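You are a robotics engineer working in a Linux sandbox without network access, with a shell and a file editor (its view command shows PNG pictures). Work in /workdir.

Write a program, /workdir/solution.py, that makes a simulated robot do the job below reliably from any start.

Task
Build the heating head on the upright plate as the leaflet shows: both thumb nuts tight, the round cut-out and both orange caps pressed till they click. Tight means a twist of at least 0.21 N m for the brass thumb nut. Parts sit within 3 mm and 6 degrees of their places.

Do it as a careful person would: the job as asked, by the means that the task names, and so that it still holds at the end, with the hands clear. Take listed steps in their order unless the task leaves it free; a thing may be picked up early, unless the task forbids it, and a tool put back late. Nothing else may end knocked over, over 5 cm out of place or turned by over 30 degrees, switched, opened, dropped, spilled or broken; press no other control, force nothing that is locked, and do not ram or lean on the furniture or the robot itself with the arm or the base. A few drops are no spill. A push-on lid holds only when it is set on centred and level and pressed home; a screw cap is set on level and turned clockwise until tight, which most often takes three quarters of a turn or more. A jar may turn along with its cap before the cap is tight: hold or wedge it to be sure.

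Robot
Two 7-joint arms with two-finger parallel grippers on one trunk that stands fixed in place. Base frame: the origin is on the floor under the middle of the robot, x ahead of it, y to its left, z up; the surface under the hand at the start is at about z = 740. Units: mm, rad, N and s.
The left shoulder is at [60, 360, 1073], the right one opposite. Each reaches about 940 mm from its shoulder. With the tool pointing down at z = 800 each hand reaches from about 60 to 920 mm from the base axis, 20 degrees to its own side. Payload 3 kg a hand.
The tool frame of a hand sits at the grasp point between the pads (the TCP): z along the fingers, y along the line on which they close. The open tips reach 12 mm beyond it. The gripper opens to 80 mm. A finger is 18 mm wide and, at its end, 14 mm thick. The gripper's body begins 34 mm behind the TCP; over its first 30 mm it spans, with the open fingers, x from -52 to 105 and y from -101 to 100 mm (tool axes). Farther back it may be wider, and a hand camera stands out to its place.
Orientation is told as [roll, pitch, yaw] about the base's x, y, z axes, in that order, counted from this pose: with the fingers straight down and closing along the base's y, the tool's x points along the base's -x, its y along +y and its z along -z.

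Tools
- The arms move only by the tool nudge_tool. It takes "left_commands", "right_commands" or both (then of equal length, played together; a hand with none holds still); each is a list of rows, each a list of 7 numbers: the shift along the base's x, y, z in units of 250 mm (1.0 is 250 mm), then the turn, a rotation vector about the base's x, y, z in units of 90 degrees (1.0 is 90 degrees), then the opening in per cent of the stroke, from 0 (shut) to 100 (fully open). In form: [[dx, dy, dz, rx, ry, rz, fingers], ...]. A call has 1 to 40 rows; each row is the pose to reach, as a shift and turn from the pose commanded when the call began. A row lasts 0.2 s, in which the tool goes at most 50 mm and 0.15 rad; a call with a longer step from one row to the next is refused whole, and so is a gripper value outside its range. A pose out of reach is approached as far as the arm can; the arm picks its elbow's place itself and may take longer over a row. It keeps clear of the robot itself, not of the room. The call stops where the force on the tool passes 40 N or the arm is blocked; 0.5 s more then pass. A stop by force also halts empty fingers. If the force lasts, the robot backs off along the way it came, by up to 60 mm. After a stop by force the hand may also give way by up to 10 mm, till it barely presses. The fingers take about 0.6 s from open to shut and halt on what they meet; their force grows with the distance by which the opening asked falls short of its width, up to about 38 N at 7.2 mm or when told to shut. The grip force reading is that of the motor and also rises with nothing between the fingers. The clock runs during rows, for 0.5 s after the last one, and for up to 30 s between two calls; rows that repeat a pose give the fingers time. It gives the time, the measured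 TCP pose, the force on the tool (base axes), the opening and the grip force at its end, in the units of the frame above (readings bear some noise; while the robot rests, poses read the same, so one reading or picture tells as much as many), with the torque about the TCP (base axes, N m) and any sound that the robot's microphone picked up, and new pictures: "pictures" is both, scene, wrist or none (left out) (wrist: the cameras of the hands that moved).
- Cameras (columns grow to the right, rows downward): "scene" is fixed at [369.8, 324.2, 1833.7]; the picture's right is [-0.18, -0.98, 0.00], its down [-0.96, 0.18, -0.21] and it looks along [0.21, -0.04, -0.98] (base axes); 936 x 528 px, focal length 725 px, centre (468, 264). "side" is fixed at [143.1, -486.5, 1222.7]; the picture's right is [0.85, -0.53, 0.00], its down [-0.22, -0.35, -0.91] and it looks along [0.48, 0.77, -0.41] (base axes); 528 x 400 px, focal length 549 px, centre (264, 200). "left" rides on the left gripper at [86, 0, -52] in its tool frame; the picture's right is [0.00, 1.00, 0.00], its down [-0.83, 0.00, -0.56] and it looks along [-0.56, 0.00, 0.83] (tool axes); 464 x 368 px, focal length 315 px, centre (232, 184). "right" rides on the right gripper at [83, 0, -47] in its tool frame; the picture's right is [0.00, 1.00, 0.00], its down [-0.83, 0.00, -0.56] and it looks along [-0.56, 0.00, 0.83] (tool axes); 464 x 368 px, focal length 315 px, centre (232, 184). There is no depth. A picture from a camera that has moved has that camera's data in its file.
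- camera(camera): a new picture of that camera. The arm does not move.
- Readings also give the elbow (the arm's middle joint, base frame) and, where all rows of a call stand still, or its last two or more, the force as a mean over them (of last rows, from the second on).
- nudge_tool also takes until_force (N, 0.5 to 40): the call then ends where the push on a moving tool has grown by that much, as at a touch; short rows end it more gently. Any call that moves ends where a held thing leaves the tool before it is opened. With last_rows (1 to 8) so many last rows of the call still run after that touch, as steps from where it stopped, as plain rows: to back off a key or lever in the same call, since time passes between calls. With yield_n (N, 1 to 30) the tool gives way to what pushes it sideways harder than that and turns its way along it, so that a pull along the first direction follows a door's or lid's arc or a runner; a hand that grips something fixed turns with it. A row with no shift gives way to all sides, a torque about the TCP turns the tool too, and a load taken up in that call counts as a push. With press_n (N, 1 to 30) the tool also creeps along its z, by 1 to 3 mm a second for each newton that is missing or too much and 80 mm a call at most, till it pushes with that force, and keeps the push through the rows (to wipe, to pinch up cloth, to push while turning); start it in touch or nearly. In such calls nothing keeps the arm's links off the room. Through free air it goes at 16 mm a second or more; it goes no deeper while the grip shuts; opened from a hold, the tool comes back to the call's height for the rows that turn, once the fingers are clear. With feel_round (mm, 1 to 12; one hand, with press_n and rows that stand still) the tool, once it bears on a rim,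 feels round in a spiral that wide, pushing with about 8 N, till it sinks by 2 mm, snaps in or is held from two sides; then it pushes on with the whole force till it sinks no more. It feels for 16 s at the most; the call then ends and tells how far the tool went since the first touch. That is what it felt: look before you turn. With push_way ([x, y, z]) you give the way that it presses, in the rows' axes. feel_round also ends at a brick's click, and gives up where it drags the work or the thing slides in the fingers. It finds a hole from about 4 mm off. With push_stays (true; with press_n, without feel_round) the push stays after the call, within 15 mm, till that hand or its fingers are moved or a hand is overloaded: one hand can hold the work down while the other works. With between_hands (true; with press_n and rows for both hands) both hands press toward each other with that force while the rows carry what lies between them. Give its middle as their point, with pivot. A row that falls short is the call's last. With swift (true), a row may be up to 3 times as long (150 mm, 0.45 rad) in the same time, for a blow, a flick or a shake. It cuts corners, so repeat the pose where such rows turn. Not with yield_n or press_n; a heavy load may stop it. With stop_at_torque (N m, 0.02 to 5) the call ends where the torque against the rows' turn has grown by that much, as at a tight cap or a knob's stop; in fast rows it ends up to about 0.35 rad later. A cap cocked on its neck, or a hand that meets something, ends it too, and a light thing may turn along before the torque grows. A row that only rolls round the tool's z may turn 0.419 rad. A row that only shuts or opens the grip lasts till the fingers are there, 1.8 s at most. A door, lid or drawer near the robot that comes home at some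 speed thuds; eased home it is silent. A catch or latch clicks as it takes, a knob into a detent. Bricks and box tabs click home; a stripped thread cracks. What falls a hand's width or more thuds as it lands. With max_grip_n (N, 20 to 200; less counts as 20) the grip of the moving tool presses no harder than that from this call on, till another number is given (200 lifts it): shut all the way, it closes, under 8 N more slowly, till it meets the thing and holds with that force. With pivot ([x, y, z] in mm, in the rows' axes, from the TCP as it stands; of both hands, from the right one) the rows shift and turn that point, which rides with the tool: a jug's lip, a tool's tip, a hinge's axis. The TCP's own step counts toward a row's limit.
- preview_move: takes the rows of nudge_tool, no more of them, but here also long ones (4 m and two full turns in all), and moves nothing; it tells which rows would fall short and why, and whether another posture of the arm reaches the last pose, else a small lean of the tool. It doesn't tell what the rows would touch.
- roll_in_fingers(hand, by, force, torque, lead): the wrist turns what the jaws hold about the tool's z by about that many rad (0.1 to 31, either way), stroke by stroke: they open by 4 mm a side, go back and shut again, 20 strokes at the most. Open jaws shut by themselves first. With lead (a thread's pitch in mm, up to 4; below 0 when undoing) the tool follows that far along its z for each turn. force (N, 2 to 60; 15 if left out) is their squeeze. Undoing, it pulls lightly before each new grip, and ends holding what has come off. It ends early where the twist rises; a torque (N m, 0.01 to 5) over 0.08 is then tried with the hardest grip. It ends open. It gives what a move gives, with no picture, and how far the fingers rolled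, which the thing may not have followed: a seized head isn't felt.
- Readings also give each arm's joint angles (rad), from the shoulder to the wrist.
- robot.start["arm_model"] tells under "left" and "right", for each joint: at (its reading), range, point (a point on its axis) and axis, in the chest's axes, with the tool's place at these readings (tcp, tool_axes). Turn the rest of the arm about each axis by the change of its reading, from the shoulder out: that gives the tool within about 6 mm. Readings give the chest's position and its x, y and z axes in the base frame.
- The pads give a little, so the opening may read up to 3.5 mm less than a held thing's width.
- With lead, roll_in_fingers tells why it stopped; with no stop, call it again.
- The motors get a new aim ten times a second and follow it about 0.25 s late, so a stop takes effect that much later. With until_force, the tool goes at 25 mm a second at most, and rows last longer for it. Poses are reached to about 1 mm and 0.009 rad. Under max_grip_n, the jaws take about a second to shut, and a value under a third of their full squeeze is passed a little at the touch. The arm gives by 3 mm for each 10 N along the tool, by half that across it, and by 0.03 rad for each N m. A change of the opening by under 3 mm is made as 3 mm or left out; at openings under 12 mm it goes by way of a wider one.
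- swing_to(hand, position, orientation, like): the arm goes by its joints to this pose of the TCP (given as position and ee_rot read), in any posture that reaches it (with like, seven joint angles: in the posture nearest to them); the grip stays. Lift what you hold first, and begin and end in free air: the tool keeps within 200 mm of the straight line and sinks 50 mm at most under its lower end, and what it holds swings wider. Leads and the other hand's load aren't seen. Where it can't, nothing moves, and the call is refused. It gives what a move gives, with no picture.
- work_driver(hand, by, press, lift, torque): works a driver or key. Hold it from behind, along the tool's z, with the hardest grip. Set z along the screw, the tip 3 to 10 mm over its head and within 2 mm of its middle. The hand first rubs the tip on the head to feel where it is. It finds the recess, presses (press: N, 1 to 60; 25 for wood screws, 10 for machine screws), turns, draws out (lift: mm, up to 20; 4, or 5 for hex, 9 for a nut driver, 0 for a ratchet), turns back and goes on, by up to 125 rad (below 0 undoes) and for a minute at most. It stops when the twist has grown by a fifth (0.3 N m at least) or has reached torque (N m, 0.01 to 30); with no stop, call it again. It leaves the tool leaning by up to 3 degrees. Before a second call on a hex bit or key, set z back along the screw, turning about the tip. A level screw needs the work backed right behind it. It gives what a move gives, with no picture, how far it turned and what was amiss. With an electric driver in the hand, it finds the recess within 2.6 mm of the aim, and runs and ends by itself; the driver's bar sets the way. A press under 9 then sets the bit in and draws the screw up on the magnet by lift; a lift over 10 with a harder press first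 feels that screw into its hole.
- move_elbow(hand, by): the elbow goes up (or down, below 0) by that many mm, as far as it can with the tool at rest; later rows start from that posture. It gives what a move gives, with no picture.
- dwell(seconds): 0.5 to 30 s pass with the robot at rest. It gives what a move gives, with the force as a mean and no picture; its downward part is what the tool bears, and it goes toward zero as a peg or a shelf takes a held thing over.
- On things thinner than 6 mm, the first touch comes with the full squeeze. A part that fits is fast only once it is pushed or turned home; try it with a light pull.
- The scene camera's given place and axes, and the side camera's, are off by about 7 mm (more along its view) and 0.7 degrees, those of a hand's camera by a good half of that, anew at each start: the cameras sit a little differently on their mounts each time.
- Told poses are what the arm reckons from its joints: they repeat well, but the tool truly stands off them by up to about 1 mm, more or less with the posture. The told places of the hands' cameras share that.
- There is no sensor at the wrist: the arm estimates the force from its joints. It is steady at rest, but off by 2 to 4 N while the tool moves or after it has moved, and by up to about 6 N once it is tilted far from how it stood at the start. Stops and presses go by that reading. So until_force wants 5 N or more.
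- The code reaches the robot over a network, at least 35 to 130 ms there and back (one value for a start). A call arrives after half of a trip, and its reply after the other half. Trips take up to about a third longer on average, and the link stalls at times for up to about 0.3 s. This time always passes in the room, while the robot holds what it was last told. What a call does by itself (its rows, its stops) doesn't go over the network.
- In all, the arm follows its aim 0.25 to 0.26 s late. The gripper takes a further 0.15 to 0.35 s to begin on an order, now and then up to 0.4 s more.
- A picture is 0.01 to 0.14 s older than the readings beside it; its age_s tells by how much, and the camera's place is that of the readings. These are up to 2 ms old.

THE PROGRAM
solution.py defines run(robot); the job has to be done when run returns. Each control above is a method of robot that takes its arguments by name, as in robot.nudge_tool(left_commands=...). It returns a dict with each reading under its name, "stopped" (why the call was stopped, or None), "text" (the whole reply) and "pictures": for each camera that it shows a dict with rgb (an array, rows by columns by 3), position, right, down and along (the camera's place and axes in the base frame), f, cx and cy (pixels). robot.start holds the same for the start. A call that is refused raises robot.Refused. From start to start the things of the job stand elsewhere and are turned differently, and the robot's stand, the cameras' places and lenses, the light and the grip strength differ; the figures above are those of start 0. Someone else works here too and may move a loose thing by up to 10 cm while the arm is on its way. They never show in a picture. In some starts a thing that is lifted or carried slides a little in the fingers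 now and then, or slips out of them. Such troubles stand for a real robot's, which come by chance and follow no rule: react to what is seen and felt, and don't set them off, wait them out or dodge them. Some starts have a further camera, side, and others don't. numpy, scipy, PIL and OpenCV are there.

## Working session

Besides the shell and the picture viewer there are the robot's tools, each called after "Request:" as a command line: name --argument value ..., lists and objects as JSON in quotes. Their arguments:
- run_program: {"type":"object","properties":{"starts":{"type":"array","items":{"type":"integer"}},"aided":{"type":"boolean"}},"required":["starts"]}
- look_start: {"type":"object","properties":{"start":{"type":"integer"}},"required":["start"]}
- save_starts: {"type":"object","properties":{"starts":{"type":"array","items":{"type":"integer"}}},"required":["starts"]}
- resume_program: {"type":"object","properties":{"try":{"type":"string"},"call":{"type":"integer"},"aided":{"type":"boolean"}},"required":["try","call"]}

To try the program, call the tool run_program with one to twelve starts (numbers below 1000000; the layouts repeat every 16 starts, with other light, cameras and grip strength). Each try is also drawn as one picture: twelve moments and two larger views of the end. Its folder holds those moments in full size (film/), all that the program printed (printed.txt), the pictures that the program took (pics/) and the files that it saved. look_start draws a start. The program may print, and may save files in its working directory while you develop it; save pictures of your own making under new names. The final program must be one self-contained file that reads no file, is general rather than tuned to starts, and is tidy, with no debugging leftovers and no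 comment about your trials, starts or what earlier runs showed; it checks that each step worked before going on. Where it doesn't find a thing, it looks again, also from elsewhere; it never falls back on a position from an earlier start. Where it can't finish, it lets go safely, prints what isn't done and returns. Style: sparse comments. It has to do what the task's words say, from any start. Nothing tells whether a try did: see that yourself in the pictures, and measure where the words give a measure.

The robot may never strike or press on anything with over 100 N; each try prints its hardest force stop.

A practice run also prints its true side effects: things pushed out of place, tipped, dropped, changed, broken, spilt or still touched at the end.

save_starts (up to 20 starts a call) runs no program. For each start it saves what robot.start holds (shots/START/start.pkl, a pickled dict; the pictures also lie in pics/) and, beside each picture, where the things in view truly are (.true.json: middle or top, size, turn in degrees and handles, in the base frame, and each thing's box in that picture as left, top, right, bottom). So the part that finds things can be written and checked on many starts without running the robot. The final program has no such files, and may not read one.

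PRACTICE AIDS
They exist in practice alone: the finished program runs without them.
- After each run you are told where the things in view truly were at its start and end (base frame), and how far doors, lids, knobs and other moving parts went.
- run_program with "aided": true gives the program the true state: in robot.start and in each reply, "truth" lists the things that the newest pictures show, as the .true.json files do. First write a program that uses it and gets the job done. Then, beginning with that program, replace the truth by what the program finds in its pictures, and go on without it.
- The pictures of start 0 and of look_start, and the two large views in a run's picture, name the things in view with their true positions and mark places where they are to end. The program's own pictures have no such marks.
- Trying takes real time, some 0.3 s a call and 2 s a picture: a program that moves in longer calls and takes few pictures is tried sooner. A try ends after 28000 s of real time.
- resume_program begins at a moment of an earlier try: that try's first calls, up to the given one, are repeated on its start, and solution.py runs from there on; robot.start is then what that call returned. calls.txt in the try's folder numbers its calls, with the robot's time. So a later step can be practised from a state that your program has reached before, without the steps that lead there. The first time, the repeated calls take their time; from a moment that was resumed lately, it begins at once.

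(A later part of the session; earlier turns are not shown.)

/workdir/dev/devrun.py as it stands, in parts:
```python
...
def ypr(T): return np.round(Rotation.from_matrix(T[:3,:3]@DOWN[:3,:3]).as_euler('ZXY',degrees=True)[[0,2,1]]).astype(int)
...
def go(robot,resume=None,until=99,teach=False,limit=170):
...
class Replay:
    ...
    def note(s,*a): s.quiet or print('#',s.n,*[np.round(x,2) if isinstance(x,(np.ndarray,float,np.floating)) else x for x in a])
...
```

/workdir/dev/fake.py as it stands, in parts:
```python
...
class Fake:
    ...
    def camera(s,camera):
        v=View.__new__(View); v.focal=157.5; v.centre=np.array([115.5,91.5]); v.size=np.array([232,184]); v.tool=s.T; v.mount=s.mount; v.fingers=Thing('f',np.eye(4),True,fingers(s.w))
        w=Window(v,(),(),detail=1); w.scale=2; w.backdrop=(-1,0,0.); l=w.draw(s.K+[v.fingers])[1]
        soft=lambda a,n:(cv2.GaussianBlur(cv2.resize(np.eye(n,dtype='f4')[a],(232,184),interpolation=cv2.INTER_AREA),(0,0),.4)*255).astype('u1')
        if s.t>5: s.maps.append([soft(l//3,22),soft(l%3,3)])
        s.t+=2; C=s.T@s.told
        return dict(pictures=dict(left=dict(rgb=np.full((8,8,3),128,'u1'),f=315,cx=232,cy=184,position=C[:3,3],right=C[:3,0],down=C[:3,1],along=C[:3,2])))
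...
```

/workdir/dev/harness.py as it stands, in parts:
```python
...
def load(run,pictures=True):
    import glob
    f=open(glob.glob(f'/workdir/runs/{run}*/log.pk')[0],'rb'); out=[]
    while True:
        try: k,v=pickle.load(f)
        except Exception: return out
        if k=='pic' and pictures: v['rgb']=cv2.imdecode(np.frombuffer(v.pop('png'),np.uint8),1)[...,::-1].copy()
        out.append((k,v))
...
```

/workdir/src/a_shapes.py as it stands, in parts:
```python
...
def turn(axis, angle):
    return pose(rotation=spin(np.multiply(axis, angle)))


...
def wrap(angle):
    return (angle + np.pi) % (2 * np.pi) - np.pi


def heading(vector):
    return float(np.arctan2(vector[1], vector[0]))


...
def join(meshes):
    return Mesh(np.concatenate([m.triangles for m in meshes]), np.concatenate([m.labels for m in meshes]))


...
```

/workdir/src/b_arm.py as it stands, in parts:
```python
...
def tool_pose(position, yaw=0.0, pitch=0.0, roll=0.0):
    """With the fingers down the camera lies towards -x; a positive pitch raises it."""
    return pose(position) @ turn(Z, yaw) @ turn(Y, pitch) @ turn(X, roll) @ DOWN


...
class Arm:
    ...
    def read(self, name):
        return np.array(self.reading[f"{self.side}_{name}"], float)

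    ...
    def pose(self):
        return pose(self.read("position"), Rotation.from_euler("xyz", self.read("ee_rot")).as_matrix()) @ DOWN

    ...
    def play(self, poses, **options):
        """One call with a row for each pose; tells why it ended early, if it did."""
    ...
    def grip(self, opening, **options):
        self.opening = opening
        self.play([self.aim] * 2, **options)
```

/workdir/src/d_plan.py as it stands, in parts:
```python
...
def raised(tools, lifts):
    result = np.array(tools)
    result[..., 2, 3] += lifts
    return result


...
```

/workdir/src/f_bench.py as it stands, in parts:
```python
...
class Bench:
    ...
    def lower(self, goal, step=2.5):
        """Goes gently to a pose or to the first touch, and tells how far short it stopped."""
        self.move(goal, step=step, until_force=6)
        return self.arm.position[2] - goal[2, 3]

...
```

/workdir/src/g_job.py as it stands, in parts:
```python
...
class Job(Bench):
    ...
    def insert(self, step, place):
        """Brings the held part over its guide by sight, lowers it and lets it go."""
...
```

```bash
cd /workdir; W=170 dev/lg 029_start101 444 560 | grep -v "^[0-9]* nudge.*rows=1 " | head -130
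```

```text
# head [444] plate [704.78, 300.61, 853.31] [0.5, 0.29, -0.17]
# verified washer:0.79[705.5 244.3 894.1] [0.7 0.  0.4]r[0.4 1.5 0.5]
# === STEP 12 nut call 444 cpu 138 mem 272
445 11r d=(30.4 -291.7 0.0) g=24.4  -> (735.1 -46.7 953.8) F(1.1 0.2 0.2) w=24.2 tz=-0.08 
446 5r d=(-0.0 -0.1 -128.4) g=24.4  -> (735.4 -46.9 825.9) F(0.9 -0.9 1.7) w=24.2 tz=0.02 
448 16r d=(8.1 25.2 0.0) g=24.4  -> (743.2 -21.9 825.6) F(0.1 0.2 0.2) w=24.2 tz=-0.03 
449 2r d=(-0.0 0.0 -4.1) g=24.4  -> (743.5 -22.1 821.5) F(0.5 0.7 1.6) w=24.2 tz=0.01 
# review [447, 450] - nut:1.11[730.8 -43.9 747.4] sensor:0.62[ 665.2 -158.6  746.7]t90 + nut:1.17[730.8 -43.9 747.3] err[-0.2  1.1  0.3]
451 17r d=(-12.4 -22.0 0.0) g=38.0  -> (730.6 -44.1 821.1) F(1.4 -0.5 0.3) w=38.2 tz=-0.02 
452 3r d=(0.0 0.0 -32.6) g=38.0  -> (730.5 -44.0 788.9) F(1.5 -1.1 2.2) w=38.2 tz=0.06 
# seize nut:1.17[730.9 -44.  746.8] [-46, 0, 0] open 38 cost 0.4 firm True corr [0.12, -0.14, -0.53]
454 1r d=(0.2 -0.1 -8.6) g=38.0  -> (730.8 -44.4 780.9) F(-0.6 -0.4 0.7) w=38.2 tz=0.00 
455 9r d=(0.0 0.1 -22.1) g=38.0 uf=6 -> (731.4 -44.2 758.5) F(1.0 -0.8 0.9) w=38.2 tz=-0.02 
456 2r d=(0.0 0.0 0.0) g=0.0  -> (731.3 -44.2 758.3) F(1.1 -0.5 1.1) w=26.9 tz=-0.03 
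457 5r d=(0.0 0.0 30.0) g=0.0  -> (731.0 -44.1 788.4) F(0.1 -1.1 -1.2) w=26.9 tz=0.05 
# held 458 nut:1.20[-0.1  0.2 11.6] moved [-0.5  0.2  0.1]r[-0.1  0.8  0. ]  err[ 0.2 -0.1 -1.2]
# insert nut (0, 56.0, 42) [95, 0, 0]
459 25r d=(-70.8 396.2 157.6) g=0.0  -> (660.6 351.7 945.9) F(1.8 -0.8 -1.1) w=26.9 tz=-0.04 
460 2r d=(-0.1 0.1 0.0) g=0.0  -> (660.8 352.6 946.0) F(0.2 -0.9 -0.1) w=26.9 tz=-0.05 
# held 461 nut:1.10[-0.1  0.2 11.6] moved [0. 0. 0.]r[ 0.  0. -0.]  err[-0.5  0.8 -0.6]
# head [461] plate [705.49, 300.58, 853.13] [0.27, 0.08, 0.43]
462 3r d=(45.0 4.0 0.0) g=0.0  -> (705.8 356.1 945.3) F(-1.2 -1.3 0.5) w=26.9 tz=-0.04 
463 2r d=(-0.1 0.0 -17.3) g=0.0  -> (705.7 356.0 928.8) F(0.4 -0.2 -0.7) w=26.9 tz=-0.01 
# held 464 nut:1.14[-0.1  0.2 11.6] moved [0. 0. 0.]r[ 0.  0. -0.]  err[-0.5  1.1 -0.8]
# head [461, 464] plate [705.37, 300.48, 853.01] [0.45, 0.02, 0.25]
465 1r d=(-0.1 -0.3 -2.0) g=0.0  -> (704.8 355.5 927.0) F(1.0 0.9 -0.1) w=26.9 tz=0.07 
466 7r d=(0.1 0.1 -10.1) g=0.0 uf=6 -> (705.3 356.3 918.9) F(-1.2 -0.1 5.0) w=26.9 tz=0.11 
# short 2.31
467 13r d=(-0.0 0.4 -1.7) g=0.0  -> (705.2 356.2 918.0) F(-1.5 -1.5 6.9) w=26.9 tz=0.00 
468 2r d=(0.0 0.0 0.0) g=33.0  -> (705.1 356.2 917.9) F(0.1 -0.9 0.7) w=32.8 tz=0.05 
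469 14r d=(0.1 -0.1 0.1) g=33.0  -> (699.1 376.4 919.8) F(-3.1 4.3 3.0) w=32.4 tz=-0.05 stopped in row 10 (left hand): the force on the tool passed its limit at 59 N (the
470 2r d=(0.0 0.0 0.0) g=0.0  -> (699.0 375.0 918.6) F(-0.5 1.5 -0.4) w=0.0 tz=-0.05 
471 2r d=(0.0 0.0 0.0) g=33.0  -> (698.8 377.3 919.9) F(-3.3 7.4 1.5) w=32.0 tz=-0.28 
472 5r d=(0.0 0.0 45.0) g=33.0  -> (699.7 373.7 964.2) F(0.9 0.1 0.3) w=33.1 tz=-0.02 
# SETBACK screw the nut did not take the thread
473 5r d=(0.0 0.0 45.0) g=33.0  -> (699.4 374.0 1008.9) F(0.5 0.6 -0.8) w=33.1 tz=0.03 
474 10r d=(46.2 -242.8 0.0) g=33.0  -> (746.2 132.0 1008.8) F(0.7 -0.6 -0.3) w=33.1 tz=0.01 
475 7r d=(-0.1 -0.2 -187.5) g=33.0  -> (745.6 131.9 821.2) F(0.3 -0.6 1.8) w=33.1 tz=0.05 
477 17r d=(-26.2 3.5 55.7) g=33.0  -> (719.6 134.6 877.6) F(1.3 -0.5 -0.6) w=33.1 tz=0.00 
478 4r d=(-0.0 0.0 -51.7) g=33.0  -> (718.9 134.8 825.2) F(0.7 0.3 1.3) w=33.1 tz=0.08 
# review [476, 479] - nut:0.87[722.  139.4 747.4] + nut:0.88[722.1 139.2 747.4]
480 15r d=(2.7 4.5 54.0) g=38.0  -> (722.5 139.2 879.1) F(0.1 0.4 0.8) w=37.8 tz=-0.05 
481 4r d=(-0.1 0.0 -88.4) g=38.0  -> (721.7 139.6 790.4) F(0.3 -0.6 1.4) w=37.8 tz=0.03 
# seize nut:0.88[722.1 138.9 746.9] [-36, 0, 0] open 38 cost 1.5 firm True corr [-0.01, -0.28, -0.52]
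483 1r d=(0.1 -0.4 -8.4) g=38.0  -> (722.3 138.7 782.4) F(1.1 -0.3 0.6) w=37.8 tz=0.12 
484 9r d=(-0.0 0.0 -22.0) g=38.0 uf=6 -> (722.7 138.8 760.6) F(0.3 0.0 1.5) w=37.8 tz=0.04 
485 2r d=(0.0 0.0 0.0) g=0.0  -> (722.6 138.8 760.6) F(0.7 -0.2 0.3) w=26.9 tz=0.05 
486 5r d=(0.0 0.0 30.0) g=0.0  -> (722.2 139.2 790.6) F(0.2 0.7 -2.0) w=26.9 tz=-0.06 
# held 487 nut:0.89[-0.1  0.2 13.6] moved [-0.6  0.2 -0.1]r[-0.1 -0.3  0.1] 
# insert nut (0, 56.0, 42) [98, 1, 0]
488 24r d=(-62.0 210.5 157.0) g=0.0  -> (660.0 349.4 946.5) F(1.9 -1.8 -0.3) w=26.9 tz=0.08 
489 2r d=(0.1 0.0 0.2) g=0.0  -> (660.2 349.4 947.9) F(1.8 -1.8 -0.4) w=26.9 tz=0.08 
# held 490 nut:0.79[-0.1  0.2 13.6] moved [0. 0. 0.]r[-0.  0. -0.] 
# head [490] plate [704.51, 301.4, 852.92] [0.19, 1.26, -0.22]
491 3r d=(46.3 7.9 0.0) g=0.0  -> (707.0 356.7 947.8) F(0.2 0.8 -0.2) w=26.9 tz=-0.01 
492 2r d=(-0.1 0.1 -17.5) g=0.0  -> (707.1 356.9 933.4) F(-1.1 -1.0 9.7) w=26.9 tz=0.09 
# held 493 nut:0.74[-0.1  0.2 13.6] moved [0. 0. 0.]r[-0.  0. -0.]  err[ 0.8  0.7 12.8]
# head [490, 493] plate [704.35, 301.54, 852.76] [0.26, 1.21, -0.34]
494 1r d=(-0.2 0.1 -2.1) g=0.0  -> (706.9 356.9 933.4) F(-1.1 -0.6 11.4) w=26.9 tz=0.06 
495 11r d=(-0.7 0.5 -15.3) g=0.0 uf=6 -> (706.9 357.0 932.6) F(0.8 0.6 1.8) w=26.5 tz=0.02 TOUCH
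# short 14.48
496 13r d=(-0.7 0.3 -1.7) g=0.0  -> (704.5 356.6 932.4) F(0.0 -1.4 4.2) w=26.5 tz=0.00 
497 2r d=(0.0 0.0 0.0) g=33.0  -> (704.3 356.5 932.5) F(1.1 0.3 -0.5) w=32.4 tz=-0.03 
498 14r d=(2.1 0.4 -14.7) g=33.0  -> (707.4 357.9 916.4) F(-0.5 -3.1 2.4) w=32.8 tz=0.02 
499 2r d=(0.0 0.0 0.0) g=0.0  -> (707.2 358.0 916.8) F(-0.9 -2.3 1.6) w=27.3 tz=-0.06 
500 13r d=(-0.4 -0.1 -0.7) g=0.0  -> (707.6 356.6 916.0) F(-0.5 -2.4 2.2) w=27.3 tz=0.07 
501 2r d=(0.0 0.0 0.0) g=33.0  -> (707.0 357.6 915.2) F(0.6 -0.1 0.6) w=33.1 tz=0.08 
502 14r d=(-0.6 -0.7 2.6) g=33.0  -> (706.9 357.1 917.7) F(0.5 -0.7 1.2) w=33.1 tz=0.06 
503 2r d=(0.0 0.0 0.0) g=0.0  -> (706.7 357.1 917.7) F(-0.1 -0.3 0.3) w=26.9 tz=0.03 
504 13r d=(-0.3 0.0 -0.7) g=0.0  -> (706.3 356.1 916.7) F(-0.8 -4.8 1.8) w=26.9 tz=-0.02 
505 2r d=(0.0 0.0 0.0) g=33.0  -> (706.0 357.1 916.9) F(1.3 -1.9 0.7) w=33.1 tz=0.01 
506 14r d=(0.2 -0.2 0.8) g=33.0  -> (705.9 356.5 918.2) F(0.3 0.1 1.1) w=33.1 tz=-0.09 
507 2r d=(0.0 0.0 0.0) g=0.0  -> (705.7 356.6 918.4) F(-0.4 -0.1 1.2) w=27.7 tz=-0.07 
508 13r d=(0.4 -0.1 -0.7) g=0.0  -> (706.7 356.4 917.7) F(-1.9 -1.2 4.3) w=27.3 tz=0.05 
509 2r d=(0.0 0.0 0.0) g=33.0  -> (706.9 356.8 917.3) F(0.5 -0.2 0.8) w=33.1 tz=0.00 
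510 14r d=(-0.2 0.2 0.5) g=33.0  -> (706.5 356.8 917.1) F(1.5 -0.1 0.5) w=33.1 tz=0.07 
511 2r d=(0.0 0.0 0.0) g=0.0  -> (706.3 356.8 918.1) F(1.2 0.9 0.9) w=27.7 tz=0.03 
512 1r d=(-0.0 0.0 -0.1) g=0.0  -> (706.2 356.8 918.0) F(0.5 1.3 1.2) w=27.7 tz=-0.12 
513 1r d=(0.0 0.0 -0.1) g=0.0  -> (706.2 356.7 917.9) F(-1.3 -1.2 3.3) w=27.7 tz=0.07 
514 1r d=(-0.0 0.0 -0.1) g=0.0  -> (706.1 356.6 917.8) F(-0.7 -1.2 2.4) w=27.7 tz=0.03 
515 1r d=(0.1 0.1 -0.1) g=0.0  -> (706.1 356.4 917.8) F(-1.7 -1.0 2.4) w=27.7 tz=0.11 
516 1r d=(-0.0 0.0 -0.1) g=0.0  -> (706.7 356.3 917.7) F(-0.4 -1.1 2.4) w=27.7 tz=-0.16 
517 1r d=(-0.1 0.1 -0.1) g=0.0  -> (706.5 356.4 917.8) F(-0.8 -1.4 4.4) w=27.7 tz=-0.09 
518 1r d=(0.0 0.0 -0.1) g=0.0  -> (706.4 356.3 917.8) F(-0.6 -1.9 4.7) w=27.7 tz=-0.02 
519 1r d=(0.0 0.0 -0.1) g=0.0  -> (706.6 356.2 917.8) F(-0.6 -1.6 3.0) w=27.7 tz=-0.07 
520 1r d=(0.0 0.0 -0.1) g=0.0  -> (706.6 356.2 917.7) F(0.2 -2.8 3.5) w=27.7 tz=-0.02 
521 1r d=(0.0 -0.0 -0.1) g=0.0  -> (706.1 356.2 917.6) F(-0.4 -3.5 3.1) w=27.7 tz=-0.06 
522 1r d=(0.0 -0.0 -0.1) g=0.0  -> (706.6 356.3 917.6) F(-2.5 -3.1 3.5) w=27.7 tz=-0.11 
523 1r d=(0.0 -0.0 -0.1) g=0.0  -> (706.7 356.4 917.6) F(-2.2 -3.3 1.8) w=27.7 tz=-0.03 
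524 1r d=(0.0 -0.0 -0.1) g=0.0  -> (706.6 356.6 917.5) F(-0.8 -3.4 2.9) w=27.7 tz=-0.02 
525 2r d=(0.0 0.0 0.0) g=33.0  -> (706.3 356.5 917.5) F(0.7 -1.0 0.3) w=32.4 tz=0.02 
526 14r d=(0.0 0.1 0.7) g=33.0  -> (706.3 357.0 916.7) F(0.4 0.9 -0.3) w=32.4 tz=-0.04 
527 2r d=(0.0 0.0 0.0) g=0.0  -> (706.0 357.0 916.6) F(-0.8 0.8 -0.8) w=26.9 tz=-0.05 
528 1r d=(0.0 0.0 -0.1) g=0.0  -> (706.2 357.0 916.5) F(-0.7 -0.3 0.2) w=26.9 tz=0.07 
529 1r d=(0.1 0.0 0.1) g=0.0  -> (706.6 356.9 916.5) F(-0.9 -0.5 0.8) w=26.9 tz=0.06 
530 1r d=(-0.0 0.0 0.1) g=0.0  -> (705.9 356.9 916.4) F(-1.5 0.1 0.5) w=26.9 tz=0.00 
531 1r d=(0.1 0.0 0.1) g=0.0  -> (706.0 356.8 916.4) F(-1.8 -2.1 0.9) w=26.9 tz=0.15 
532 1r d=(0.1 0.0 0.1) g=0.0  -> (707.1 356.7 916.5) F(-1.3 -3.8 1.8) w=26.9 tz=0.00 
533 1r d=(0.0 -0.0 -0.1) g=0.0  -> (706.7 356.6 916.4) F(1.3 -3.0 -0.8) w=26.9 tz=-0.10 
534 1r d=(0.0 -0.0 -0.1) g=0.0  -> (707.1 356.5 916.4) F(-1.9 -4.2 1.2) w=26.9 tz=-0.15 
535 1r d=(-0.0 -0.0 -0.1) g=0.0  -> (706.8 356.5 916.4) F(-1.4 -3.2 -0.2) w=26.9 tz=0.07 
536 1r d=(-0.0 -0.0 -0.1) g=0.0  -> (706.3 356.4 916.4) F(-2.1 -2.6 0.6) w=26.9 tz=0.03 
537 1r d=(-0.0 -0.0 -0.1) g=0.0  -> (706.2 356.4 916.3) F(-0.9 -2.0 0.8) w=26.9 tz=0.01 
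538 1r d=(0.0 0.1 0.0) g=0.0  -> (706.0 356.4 916.3) F(-2.5 -3.6 1.3) w=26.9 tz=-0.08 
539 1r d=(-0.0 -0.0 -0.1) g=0.0  -> (706.2 356.7 916.2) F(-2.4 -4.0 0.8) w=26.9 tz=-0.04 
540 1r d=(-0.0 0.0 -0.1) g=0.0  -> (706.8 356.8 916.2) F(-0.8 -4.0 0.6) w=26.9 tz=-0.14 
541 2r d=(0.0 0.0 0.0) g=33.0  -> (706.7 356.7 916.3) F(0.6 -1.0 0.5) w=33.1 tz=-0.10 
542 14r d=(-0.0 0.1 1.2) g=33.0  -> (706.9 357.2 917.3) F(1.8 -0.9 0.7) w=33.1 tz=-0.08 
543 2r d=(0.0 0.0 0.0) g=0.0  -> (706.7 357.3 917.3) F(-0.2 -0.7 1.0) w=27.3 tz=0.00 
544 1r d=(0.0 -0.1 -0.1) g=0.0  -> (706.6 357.0 917.2) F(-1.3 -0.7 0.5) w=27.3 tz=-0.01 
545 1r d=(0.0 -0.1 0.0) g=0.0  -> (707.2 357.0 917.2) F(-1.7 -0.5 1.1) w=27.3 tz=0.03 
546 1r d=(-0.1 -0.1 0.0) g=0.0  -> (707.0 356.9 917.2) F(-1.0 -0.2 0.3) w=27.3 tz=-0.09 
547 1r d=(-0.1 -0.1 -0.0) g=0.0  -> (706.6 356.8 917.1) F(0.5 0.6 -0.4) w=27.3 tz=0.06 
548 1r d=(-0.1 -0.1 -0.0) g=0.0  -> (706.6 356.6 917.3) F(0.2 0.0 0.6) w=27.3 tz=0.03 
549 1r d=(-0.1 -0.0 -0.1) g=0.0  -> (706.5 356.1 917.3) F(-0.1 -1.9 -1.3) w=27.7 tz=-0.02 
550 1r d=(-0.1 0.1 -0.1) g=0.0  -> (705.9 356.1 917.4) F(-1.8 -2.3 0.3) w=27.7 tz=0.13 
551 1r d=(0.0 0.1 -0.1) g=0.0  -> (706.5 357.1 917.1) F(-1.3 -1.2 1.0) w=27.3 tz=0.06 
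552 1r d=(-0.1 -0.0 -0.0) g=0.0  -> (706.4 356.9 917.1) F(0.5 -0.5 0.4) w=27.7 tz=-0.01 
553 1r d=(-0.1 0.0 -0.1) g=0.0  -> (706.1 356.6 917.1) F(-0.8 -0.5 0.0) w=27.3 tz=0.02 
554 1r d=(0.0 0.1 -0.1) g=0.0  -> (706.2 356.8 917.2) F(-0.7 0.1 0.3) w=27.7 tz=-0.05 
555 1r d=(0.0 0.1 -0.1) g=0.0  -> (706.1 357.2 917.0) F(-0.6 -0.9 0.4) w=27.3 tz=0.09 
556 1r d=(0.0 0.0 -0.1) g=0.0  -> (706.1 356.8 917.2) F(0.8 -0.1 1.3) w=27.3 tz=-0.04 
557 2r d=(0.0 0.0 0.0) g=33.0  -> (706.1 356.8 917.2) F(0.9 0.0 0.7) w=33.5 tz=-0.02 
558 14r d=(0.2 -0.1 0.8) g=33.0  -> (706.7 356.7 918.2) F(-0.5 -1.2 0.2) w=33.5 tz=0.03 
559 2r d=(0.0 0.0 0.0) g=0.0  -> (706.1 357.2 917.4) F(-0.9 -0.9 0.1) w=27.7 tz=0.01 
560 1r d=(0.0 -0.0 -0.1) g=0.0  -> (705.7 357.2 917.3) F(-0.5 -0.2 0.0) w=27.7 tz=-0.07 
```

```bash
cd /workdir/dev; cat harness.py | head -70; cat > q.py <<'E'
import harness,numpy as np
L=harness.load('029_start101',False)
for k,v in L:
    if k=='call' and (459<=v['n']<=473 or 495<=v['n']<=502):
        o=v['o']; print(v['n'],o['t'],np.round(o['left_joint angles'],2),np.round(o['left_ee_rot'],2),np.round(o['left_elbow']),o['stopped'])
print(L[0][1]['arm_model']['left']['range'])
E
python3 q.py
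```

```text
"""logging proxy for dev runs"""
import time,pickle,os,numpy as np,cv2
class Proxy:
    def __init__(s,robot,echo=False):
        s._r=robot; s.limit=1e9; s.truth=None; s.start=robot.start; s.Refused=robot.Refused; s.n=0; s.echo=echo; s.f=open('calls.log','w'); s.pk=open('log.pk','wb'); s.last=robot.start; s.t0=time.time()
        s.put(('start',{k:v for k,v in robot.start.items() if k!='pictures'}))
    def put(s,x): pickle.dump(x,s.pk); s.pk.flush()
    def note(s,*a):
        line=' '.join(str(np.round(x,2).tolist()) if isinstance(x,(np.ndarray,float,np.floating)) else str(x) for x in a)
        s.f.write('# '+line+'\n'); s.f.flush()
        if s.echo: print('#',line)
    def __getattr__(s,name):
        fn=getattr(s._r,name)
        def call(**kw):
            s.n+=1
            if s.n>s.limit: raise RuntimeError('too many calls in this step')
            try: o=fn(**kw)
            except s.Refused as e: s.note('REFUSED',name,str(e)[:300]); raise
            if name=='camera':
                for k,p in o['pictures'].items():
                    q={a:b for a,b in p.items() if a!='rgb'}; q['png']=cv2.imencode('.png',p['rgb'][...,::-1])[1].tobytes(); s.truth=p['truth']=o.get('truth'); p['n']=s.n; q.update(truth=s.truth,n=s.n,side=k,last={a:b for a,b in s.last.items() if a not in('pictures','text','arm_model')}); s.put(('pic',q))
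                line=f'{s.n} camera {kw.get("camera")}'
            else:
                side='right' if 'right_commands' in kw or kw.get('hand')=='right' else 'left'; rows=kw.get(side+'_commands')
                if 'left_position' in o: s.last=o
                R=lambda k,d=1:' '.join(f'{x:.{d}f}' for x in np.atleast_1d(o.get(side+'_'+k,0)))
                opt=' '.join(f'{k}={np.round(v,2).tolist() if not isinstance(v,str) else v}' for k,v in kw.items() if not k.endswith('commands') and k not in('hand','like'))
                d=f'{len(rows)}r d=({" ".join(f"{x*250:.1f}" for x in rows[-1][:3])}) g={rows[-1][6]*.8:.1f}' if rows else name
                extra=' | '.join(l for l in o['text'].split('\n') if l and not l.startswith(('t:','left_','right_','chest','left joints','right joints','truth','stops so')))
                line=f'{s.n} t={o.get("t",0):.0f} {side[0]} {d} {opt} -> ({R("position")}) rot({R("ee_rot",3)}) F({R("wrist_force")}) w={R("width")} tz={np.atleast_1d(o.get(side+"_wrist_torque",0))[-1]:.2f} {extra[:400]}'
                s.put(('call',dict(n=s.n,name=name,kw=kw,o={a:b for a,b in o.items() if a not in('pictures',)})))
            s.f.write(line+'\n'); s.f.flush()
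            if s.echo: print(line)
            return o
        return call
def load(run,pictures=True):
    import glob
    f=open(glob.glob(f'/workdir/runs/{run}*/log.pk')[0],'rb'); out=[]
    while True:
        try: k,v=pickle.load(f)
        except Exception: return out
        if k=='pic' and pictures: v['rgb']=cv2.imdecode(np.frombuffer(v.pop('png'),np.uint8),1)[...,::-1].copy()
        out.append((k,v))
def pics(run): return [v for k,v in load(run) if k=='pic']
459 814.6 [ 0.37  0.33 -0.37  2.    0.14  0.85  1.56] [ 0.   -0.01  1.65] [ 233.  325. 1348.] None
460 815.8 [ 0.37  0.33 -0.37  2.    0.14  0.85  1.57] [ 0.   -0.01  1.65] [ 233.  325. 1348.] None
462 817.6 [ 0.33  0.45 -0.35  1.82  0.19  0.91  1.55] [-0.   -0.    1.66] [ 265.  321. 1324.] None
463 818.8 [ 0.32  0.47 -0.35  1.83  0.2   0.87  1.54] [-0.   -0.    1.66] [ 271.  319. 1319.] None
465 820.0 [ 0.32  0.48 -0.35  1.83  0.2   0.87  1.54] [-0.   -0.    1.66] [ 271.  319. 1319.] None
466 822.0 [ 0.32  0.49 -0.34  1.83  0.21  0.85  1.54] [-0.   -0.    1.66] [ 275.  319. 1316.] None
467 825.1 [-0.35  0.5   0.39  1.82 -0.24  0.87 -2.73] [-0.   -0.   -2.89] [ 276.  405. 1314.] None
468 826.9 [-0.35  0.5   0.39  1.82 -0.24  0.87 -2.73] [-0.   -0.   -2.89] [ 276.  405. 1314.] None
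469 829.4 [-0.    0.45 -0.02  1.85  0.01  0.86 -0.43] [-0.    0.01 -0.4 ] [ 272.  363. 1321.] stopped in row 10 (left hand): the force on the tool passed its limit at 59 N (the readings are from after the stop); the commanded pose is now the measured one
470 830.8 [-0.    0.45 -0.02  1.85  0.01  0.86 -0.42] [-0.    0.01 -0.4 ] [ 272.  362. 1321.] None
471 832.1 [-0.    0.45 -0.02  1.84  0.    0.86 -0.42] [ 0.    0.02 -0.4 ] [ 272.  363. 1321.] None
472 833.7 [-0.    0.39 -0.02  1.82  0.    0.95 -0.42] [-0.    0.01 -0.4 ] [ 257.  362. 1334.] None
473 835.4 [-0.    0.34 -0.02  1.77  0.    1.04 -0.42] [-0.    0.01 -0.4 ] [ 243.  362. 1344.] None
495 873.7 [ 0.26  0.47 -0.29  1.8   0.19  0.91  1.59] [0.02 0.02 1.71] [ 273.  328. 1319.] stopped in row 4 (left hand): the force on the tool changed by as much as was asked; the commanded pose now lies on the row's line, as far along as the tool got
496 876.9 [-0.4   0.48  0.44  1.84 -0.24  0.86 -2.69] [ 0.02  0.02 -2.85] [ 268.  410. 1320.] None
497 879.0 [-0.4   0.47  0.44  1.84 -0.24  0.86 -2.7 ] [ 0.02  0.02 -2.85] [ 267.  410. 1320.] None
498 882.3 [ 0.3   0.49 -0.33  1.83  0.2   0.85  1.59] [-0.01 -0.    1.71] [ 277.  321. 1314.] None
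499 883.5 [ 0.3   0.49 -0.32  1.82  0.2   0.85  1.59] [-0.   -0.    1.71] [ 277.  321. 1314.] None
500 886.6 [-0.39  0.52  0.44  1.81 -0.29  0.88 -2.66] [-0.   -0.   -2.84] [ 279.  412. 1310.] None
501 888.0 [-0.39  0.52  0.44  1.81 -0.28  0.87 -2.66] [-0.   -0.   -2.84] [ 278.  412. 1310.] None
502 891.3 [ 0.28  0.49 -0.3   1.82  0.19  0.86  1.6 ] [-0.    0.    1.72] [ 276.  324. 1315.] None
[[-2.86234, 2.86234], [-1.72788, 1.72788], [-2.86234, 2.86234], [0.10472, 3.03687], [-2.86234, 2.86234], [-0.57596, 3.12414], [-3.64774, 2.07694]]
```

```bash
cd /workdir/dev; cat > q.py <<'E'
import harness,numpy as np,sys
for run in ['029_start100','029_start102','029_start105','029_start106','029_start101']:
    L=harness.load(run,False); steps={v['i']:v['n'] for k,v in L if k=='step'}
    for i in (12,13):
        if i not in steps: continue
        a,b=steps[i],steps.get(i+1,1e9); out=[]
        for k,v in L:
            if k=='call' and a<v['n']<=b and v['name']=='nudge_tool':
                rows=v['kw']['left_commands']; o=v['o']
                if len(rows)==1 and rows[0][5]<-0.15: out.append(f"{o['left_wrist_torque'][2]*100:.0f}")
                elif len(rows)==13 and abs(rows[0][5]+0.223)<.01: out.append(f"[{o['left_wrist_torque'][2]*100:.0f}]")
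                elif len(rows)==14 and rows[-1][6]>40 and out: out.append('|')
        print(run,i,' '.join(out))
E
python3 q.py
```

```text
029_start100 12 [27] | [-10] | [25] | [18] | 6 20 7 16 10 16 5 11 23 2 13 16 2 | 25 11 18 10 16 20 1 15 1 4 18 9 15 | 30 10 12 30
029_start100 13 [2] | [6] | [2] | [7] | 14 1 11 5 11 2 27 11 23 9 5 11 24 | 11 -2 8 17 5 9 14 14 4 19 20 15 24
029_start102 12 [11] | [9] | [20] | [16] | 5 20 17 12 17 19 6 15 9 3 13 22 14 | 11 8 7 5 9 5 9 19 15 20 7 14 17 | 8 34 12 18 21 20 19 5 18 47
029_start102 13 [30] | [13] | [9] | [9] | 13 28 7 3 19 19 3 5 13 13 15 4 10 | 7 7 20 24 23 15 3 13 5 29
029_start105 12 [-8] | [-1] | [-9] | [-12] | 0 -7 -14 -12 -13 0 4 -8 -17 -15 -3 -9 -5 | -12 -6 -16 -11 -10 -3 -4 -3 -9 -6 -8 -9 -3 | -6 -3 -1 1 -8 4 8 -3 17 17 15 16 22 | 22 3 -3 21 8 -7 20 7 5 20 1 8 5 | 12 -16 -15 9 -11 -3 20 -9 -8 9 -17 -8 1 | 5 -8 0 20 -7 9 25
029_start105 13 [9] | [-1] | [-4] | [6] | -16 -14 -13 -10 -13 5 -6 5 2 -2 10 -6 -6 | -5 -1 -1 -4 1 1 -10 -6 2 -1 -2 -2 -4 | -4 -3 -8 -3 -15 1 2 7 20 4 10 3 17 | -8 -1 -4 -9 15 -16 3 25 -4 5 8 -18 19 | 22 0 -8 6 22 3 19 6 17 17 3 14 8 | 2 5 1 12 -2 9 4 -7 -6 9 12 -7 1 | 19 6 -1 21
029_start106 12 [9] | [-2] | [-2] | [13] | 20 16 0 1 10 9 32 15 -11 24 21 8 23
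029_start106 13 [1] | [17] | [-12] | [10] | 5 5 3 1 19 -2 -5 1 10 7 6 0 1 | 7 12 3 21 8 15 -8 4 10 6 -1 8 18 | 9 16 13 13 19 0 13 -10 36 16 9 19 24 | 32
029_start101 12 [0] | [0] | [7] | [-2] | [5] | -12 7 3 11 -16 -9 -2 -7 -2 -6 -11 -3 -2 | 7 6 0 15 0 -10 -15 7 3 1 -8 -4 -14 | -1 3 -9 6 3 -2 13 6 -1 2 -5 9 -4 | -7 -1 -9 -3 -13 -4 7 4 -6 -7 2 5 6 | 18 4 -4 10 17 -6 2 -7 -4 8 -2 2 13 | -2 -1 -3 -9 -1 -4 3 14 -5 14 -5 1 10 | 7 -15 9 -6 0 12 14 4 7 0 9 9 1 | 0 -3 4 4 -8 -12 -2 2 5 5 8 -1 6 | 3 -8 17 -16 -7 11 -1 7 23 5 5 10 -2 | -1 -17 16 -2 2 8 -5 5 19 7 4 8 -3 | 1 -10 16 -18 5 20 -8 -4 5 7 25 8 5 | -7 -16 -3 -4 3 -2 -10 -9 2 3 6 8 2 |
```

```bash
cd /workdir/dev; cat > q.py <<'E'
import harness,numpy as np,sys,glob
L=harness.load('029_start105',False)
for k,v in L:
    if k=='call' and v['n'] in (468,469,470,471,472,473,474,475) and len(v['kw'].get('left_commands',[]))==2:
        o=v['o']; print(o['text'][:1500]); print([k for k in o]); break
import subprocess
print(subprocess.run("grep -l -e dwell -e roll_in /workdir/runs/*/calls.txt; grep -h roll_in /workdir/runs/*/calls.log | cut -c1-600",shell=True,capture_output=True,text=True).stdout)
E
python3 q.py; ls ../runs/029_start105 ../runs/029_start105/film | head -40
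```

```text
t: 852.7
left_position: [608.0, 292.9, 909.4]
left_ee_rot: [0.003, 0.014, 1.152]
left_wrist_force: [-1.2, -0.2, -0.2]
left_mean force: [-1.47, -0.03, 0.03]
left_wrist_torque: [0.03, -0.03, -0.11]
left_width: 22.7
left_grasp_force: 0.0
left_joint angles: [0.278, 0.25, -0.159, 2.201, 0.079, 0.703, 1.215]
left_elbow: [214.1, 329.9, 1359.0]
right_position: [300.2, -499.7, 1119.9]
right_ee_rot: [-0.002, -0.002, 0.0]
right_wrist_force: [-0.3, 1.0, 0.5]
right_mean force: [-0.38, 0.95, 0.55]
right_wrist_torque: [0.05, 0.01, 0.07]
right_width: 80.0
right_grasp_force: 0.1
right_joint angles: [0.065, -1.037, -0.443, 2.695, -0.382, 1.447, -0.124]
right_elbow: [-171.0, -410.0, 1298.1]
left joints allow a turn about the tool's z of: [5.061, -0.873]
chest position: [0.0, 0.0, 1073.1]
chest axes: [[1.0, 0.0, 0.0], [0.0, 1.0, 0.0], [0.0, 0.0, 1.0]]
['stopped', 'text', 't', 'left_position', 'left_ee_rot', 'left_wrist_force', 'left_mean force', 'left_wrist_torque', 'left_width', 'left_grasp_force', 'left_joint angles', 'left_elbow', 'right_position', 'right_ee_rot', 'right_wrist_force', 'right_mean force', 'right_wrist_torque', 'right_width', 'right_grasp_force', 'right_joint angles', 'right_elbow', "left joints allow a turn about the tool's z of", 'chest position', 'chest axes', 'truth']
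/workdir/runs/009_start0/calls.txt
/workdir/runs/014_start0/calls.txt
94 t=430 l roll_in_fingers by=6.3 lead=1.0 torque=0.3 force=20 -> (655.0 356.4 919.9) rot(-0.002 -0.005 -1.213) F(-1.3 -1.5 0.1) w=80.0 gf=0 fingers rolled: 6.301 | strokes: 4
96 t=473 l roll_in_fingers by=6.3 lead=1.0 torque=0.3 force=20 -> (652.5 357.9 918.3) rot(0.007 -0.019 2.476) F(0.4 -1.2 -0.4) w=26.5 gf=18 fingers rolled: 3.648 | strokes: 5 | stopped: the arm has no room for the strokes
98 t=502 l roll_in_fingers by=6.3 lead=1.0 torque=0.3 force=20 -> (654.9 355.7 919.1) rot(0.002 -0.021 2.452) F(0.0 -0.4 -1.0) w=41.7 gf=0 fingers rolled: 6.301 | strokes: 3
100 t=550 l roll_in_fingers by=6.3 lead=1.0 torque=0.3 force=20 -> (654.2 356.9 924.0) rot(-0.025 -0.019 -3.101) F(1.5 4.4 0.2) w=79.2 gf=0 stopped: the force on the tool changed by as much as was asked; the commanded pose is now the measured one | fingers rolled: 0.506 | strokes: 1

../runs/029_start105:
calls.log
calls.txt
film
film.png
log.pk
pics
printed.txt
solution.py

../runs/029_start105/film:
00_0s.png
01_50s.png
02_93s.png
03_177s.png
04_281s.png
05_437s.png
06_609s.png
07_850s.png
08_1049s.png
09_1291s.png
10_1508s.png
11_1859s.png
```

```bash
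cd /workdir; grep "=== STEP" runs/029_start105/calls.log | sed -n 12,16p; cat > solution.py <<'E'
import sys; sys.path.insert(0,'/workdir/dev')
import devrun
from devrun import *
def screw(self, tool):
    arm, nut, R = self.arm, self.held, self.robot
    self.lower(raised(tool, -3), 1.5)
    axis = (arm.aim @ nut.pose)[:3, 3] * (1, 1, 0)
    py = heading(self.head[0].pose[:3, 0])
    start = tool_pose(axis + Z * (self.head[0].pose[2, 3] + 53 + TIP), heading(arm.aim[:3, 1]) - np.pi / 2)
    R.note('yaw', ypr(start), 'plate', py / DEG)
    def about(base, angle, dz=0): return pose(axis + Z * dz) @ turn(Z, -angle) @ pose(-axis) @ base
    def truth(tag):
        R.camera(camera='left'); R.note(tag, [(x['name'], x['centre'], x.get('turned', x.get('turn'))) for x in R.truth if 'nut' in x['name']])
    def back():
        a = wrap(heading(start[:3, 1]) - heading(arm.aim[:3, 1])) % (2 * np.pi)
        n = int(a / .35) + 1
        arm.play([about(start, a * (1 - i / n), 11) for i in range(n + 1)] + [raised(start, 4), start, start])
    def stroke(first=False):
        angles = np.linspace(0, np.pi, 10)[1:]
        arm.play([about(arm.aim, a, -a * (.16 + first / np.pi)) for a in angles])
        arm.grip(37); back(); arm.grip(0)
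    def readings(n):
        out = []
        for _ in range(n): arm.reading = R.dwell(seconds=.5); out.append(arm.read('wrist_torque')[2])
        return np.array(out)
    def roll(**k):
        arm.reading = R.roll_in_fingers(hand='left', **k); arm.aim = arm.pose; arm.opening = arm.width
        R.note(arm.reading['text'][-400:].replace('\n', ' | '))
        arm.opening = 37; truth('after roll'); back(); arm.grip(0)
    truth('start')
    for i in range(7): stroke(i == 0)
    truth('22 rad'); R.note('still', readings(8))
    for i in range(10): roll(by=1.2, lead=1.0, torque=0.3, force=40)
    R.note('still', readings(6))
    for i in range(16):
        arm.play([about(arm.aim, .08)]); r = readings(4); R.note('step', i, r.mean(), r, arm.width)
    truth('after steps'); arm.grip(37); R.note('open', readings(8)); back(); arm.grip(0)
    for i in range(2): stroke(); truth('after stroke')
    roll(by=1.2, lead=1.0, torque=0.25, force=60)
    roll(by=1.2, lead=1.0, torque=0.5, force=60)
Job.screw = screw
def run(robot): devrun.go(robot, resume=('029_start105', 12), until=13, teach=True, limit=400)
E
```

```text
# === STEP 11 washer call 445 cpu 138 mem 270
# === STEP 12 nut call 475 cpu 144 mem 270
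# === STEP 13 nut call 604 cpu 150 mem 270
# === STEP 14 cutout call 750 cpu 159 mem 270
# === STEP 15 bush call 868 cpu 185 mem 270
```

Request:
resume_program --try "029_start105" --call 475 --aided true

```text
start 105: the program ran to its end; ended at 1240 s after 220 calls; force stops 0; side effects: none; picture: runs/030_start105/film.png
truly, at the start (base frame, mm): hairpin heating element middle [582.0, 575.0, 804.0], turned -90.0 degrees; brass heat sensor middle [640.0, 601.0, 763.0], turned 21.0 degrees; red thermal link middle [450.0, 579.0, 758.0], turned 37.0 degrees; blue ceramic bead middle [543.0, 133.0, 754.0], turned 159.0 degrees; steel spacer middle [404.0, 214.0, 749.0], turned 159.0 degrees; white ceramic bush middle [524.0, 553.0, 775.0], turned -90.0 degrees; blue ceramic bead middle [449.0, 200.0, 746.0], turned 35.0 degrees; steel spacer middle [648.0, 317.0, 759.0], turned 175.0 degrees; white ceramic bush middle [524.0, 513.0, 775.0], turned -90.0 degrees; steel heat shield middle [723.0, 705.0, 746.0], turned 115.0 degrees; brown insulating pad middle [371.0, 384.0, 745.0], turned 173.0 degrees; black flange middle [693.0, 31.0, 746.0], turned -161.0 degrees; yellow earth tag middle [550.0, 174.0, 761.0], turned -84.0 degrees; steel washer middle [583.0, 104.0, 749.0], turned -107.0 degrees; brass thumb nut middle [474.0, 308.0, 747.0], turned 74.0 degrees; orange terminal cap middle [379.0, 510.0, 746.0], turned -12.0 degrees
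truly, at the end (base frame, mm): hairpin heating element middle [605.0, 349.0, 852.0], turned -90.0 degrees; brass heat sensor middle [605.0, 313.0, 847.0], turned 59.0 degrees; red thermal link middle [605.0, 386.0, 850.0], turned 103.0 degrees; blue ceramic bead middle [604.0, 330.0, 862.0], turned -156.0 degrees; steel spacer middle [605.0, 405.0, 863.0], turned -78.0 degrees; white ceramic bush middle [524.0, 553.0, 775.0], turned -90.0 degrees; blue ceramic bead middle [604.0, 369.0, 862.0], turned 56.0 degrees; steel spacer middle [605.0, 293.0, 863.0], turned 76.0 degrees; white ceramic bush middle [524.0, 513.0, 775.0], turned -90.0 degrees; steel heat shield middle [605.0, 349.0, 868.0], turned 90.0 degrees; brown insulating pad middle [605.0, 349.0, 879.0], turned -90.0 degrees; black flange middle [605.0, 349.0, 890.0], turned -90.0 degrees; yellow earth tag middle [590.0, 405.0, 899.0], turned -89.0 degrees; steel washer middle [605.0, 294.0, 895.0], turned -96.0 degrees; brass thumb nut middle [605.0, 406.0, 903.0], turned -10.0 degrees; orange terminal cap middle [379.0, 510.0, 746.0], turned -12.0 degrees
END calls 695 t 1240.1 cpu 9
```

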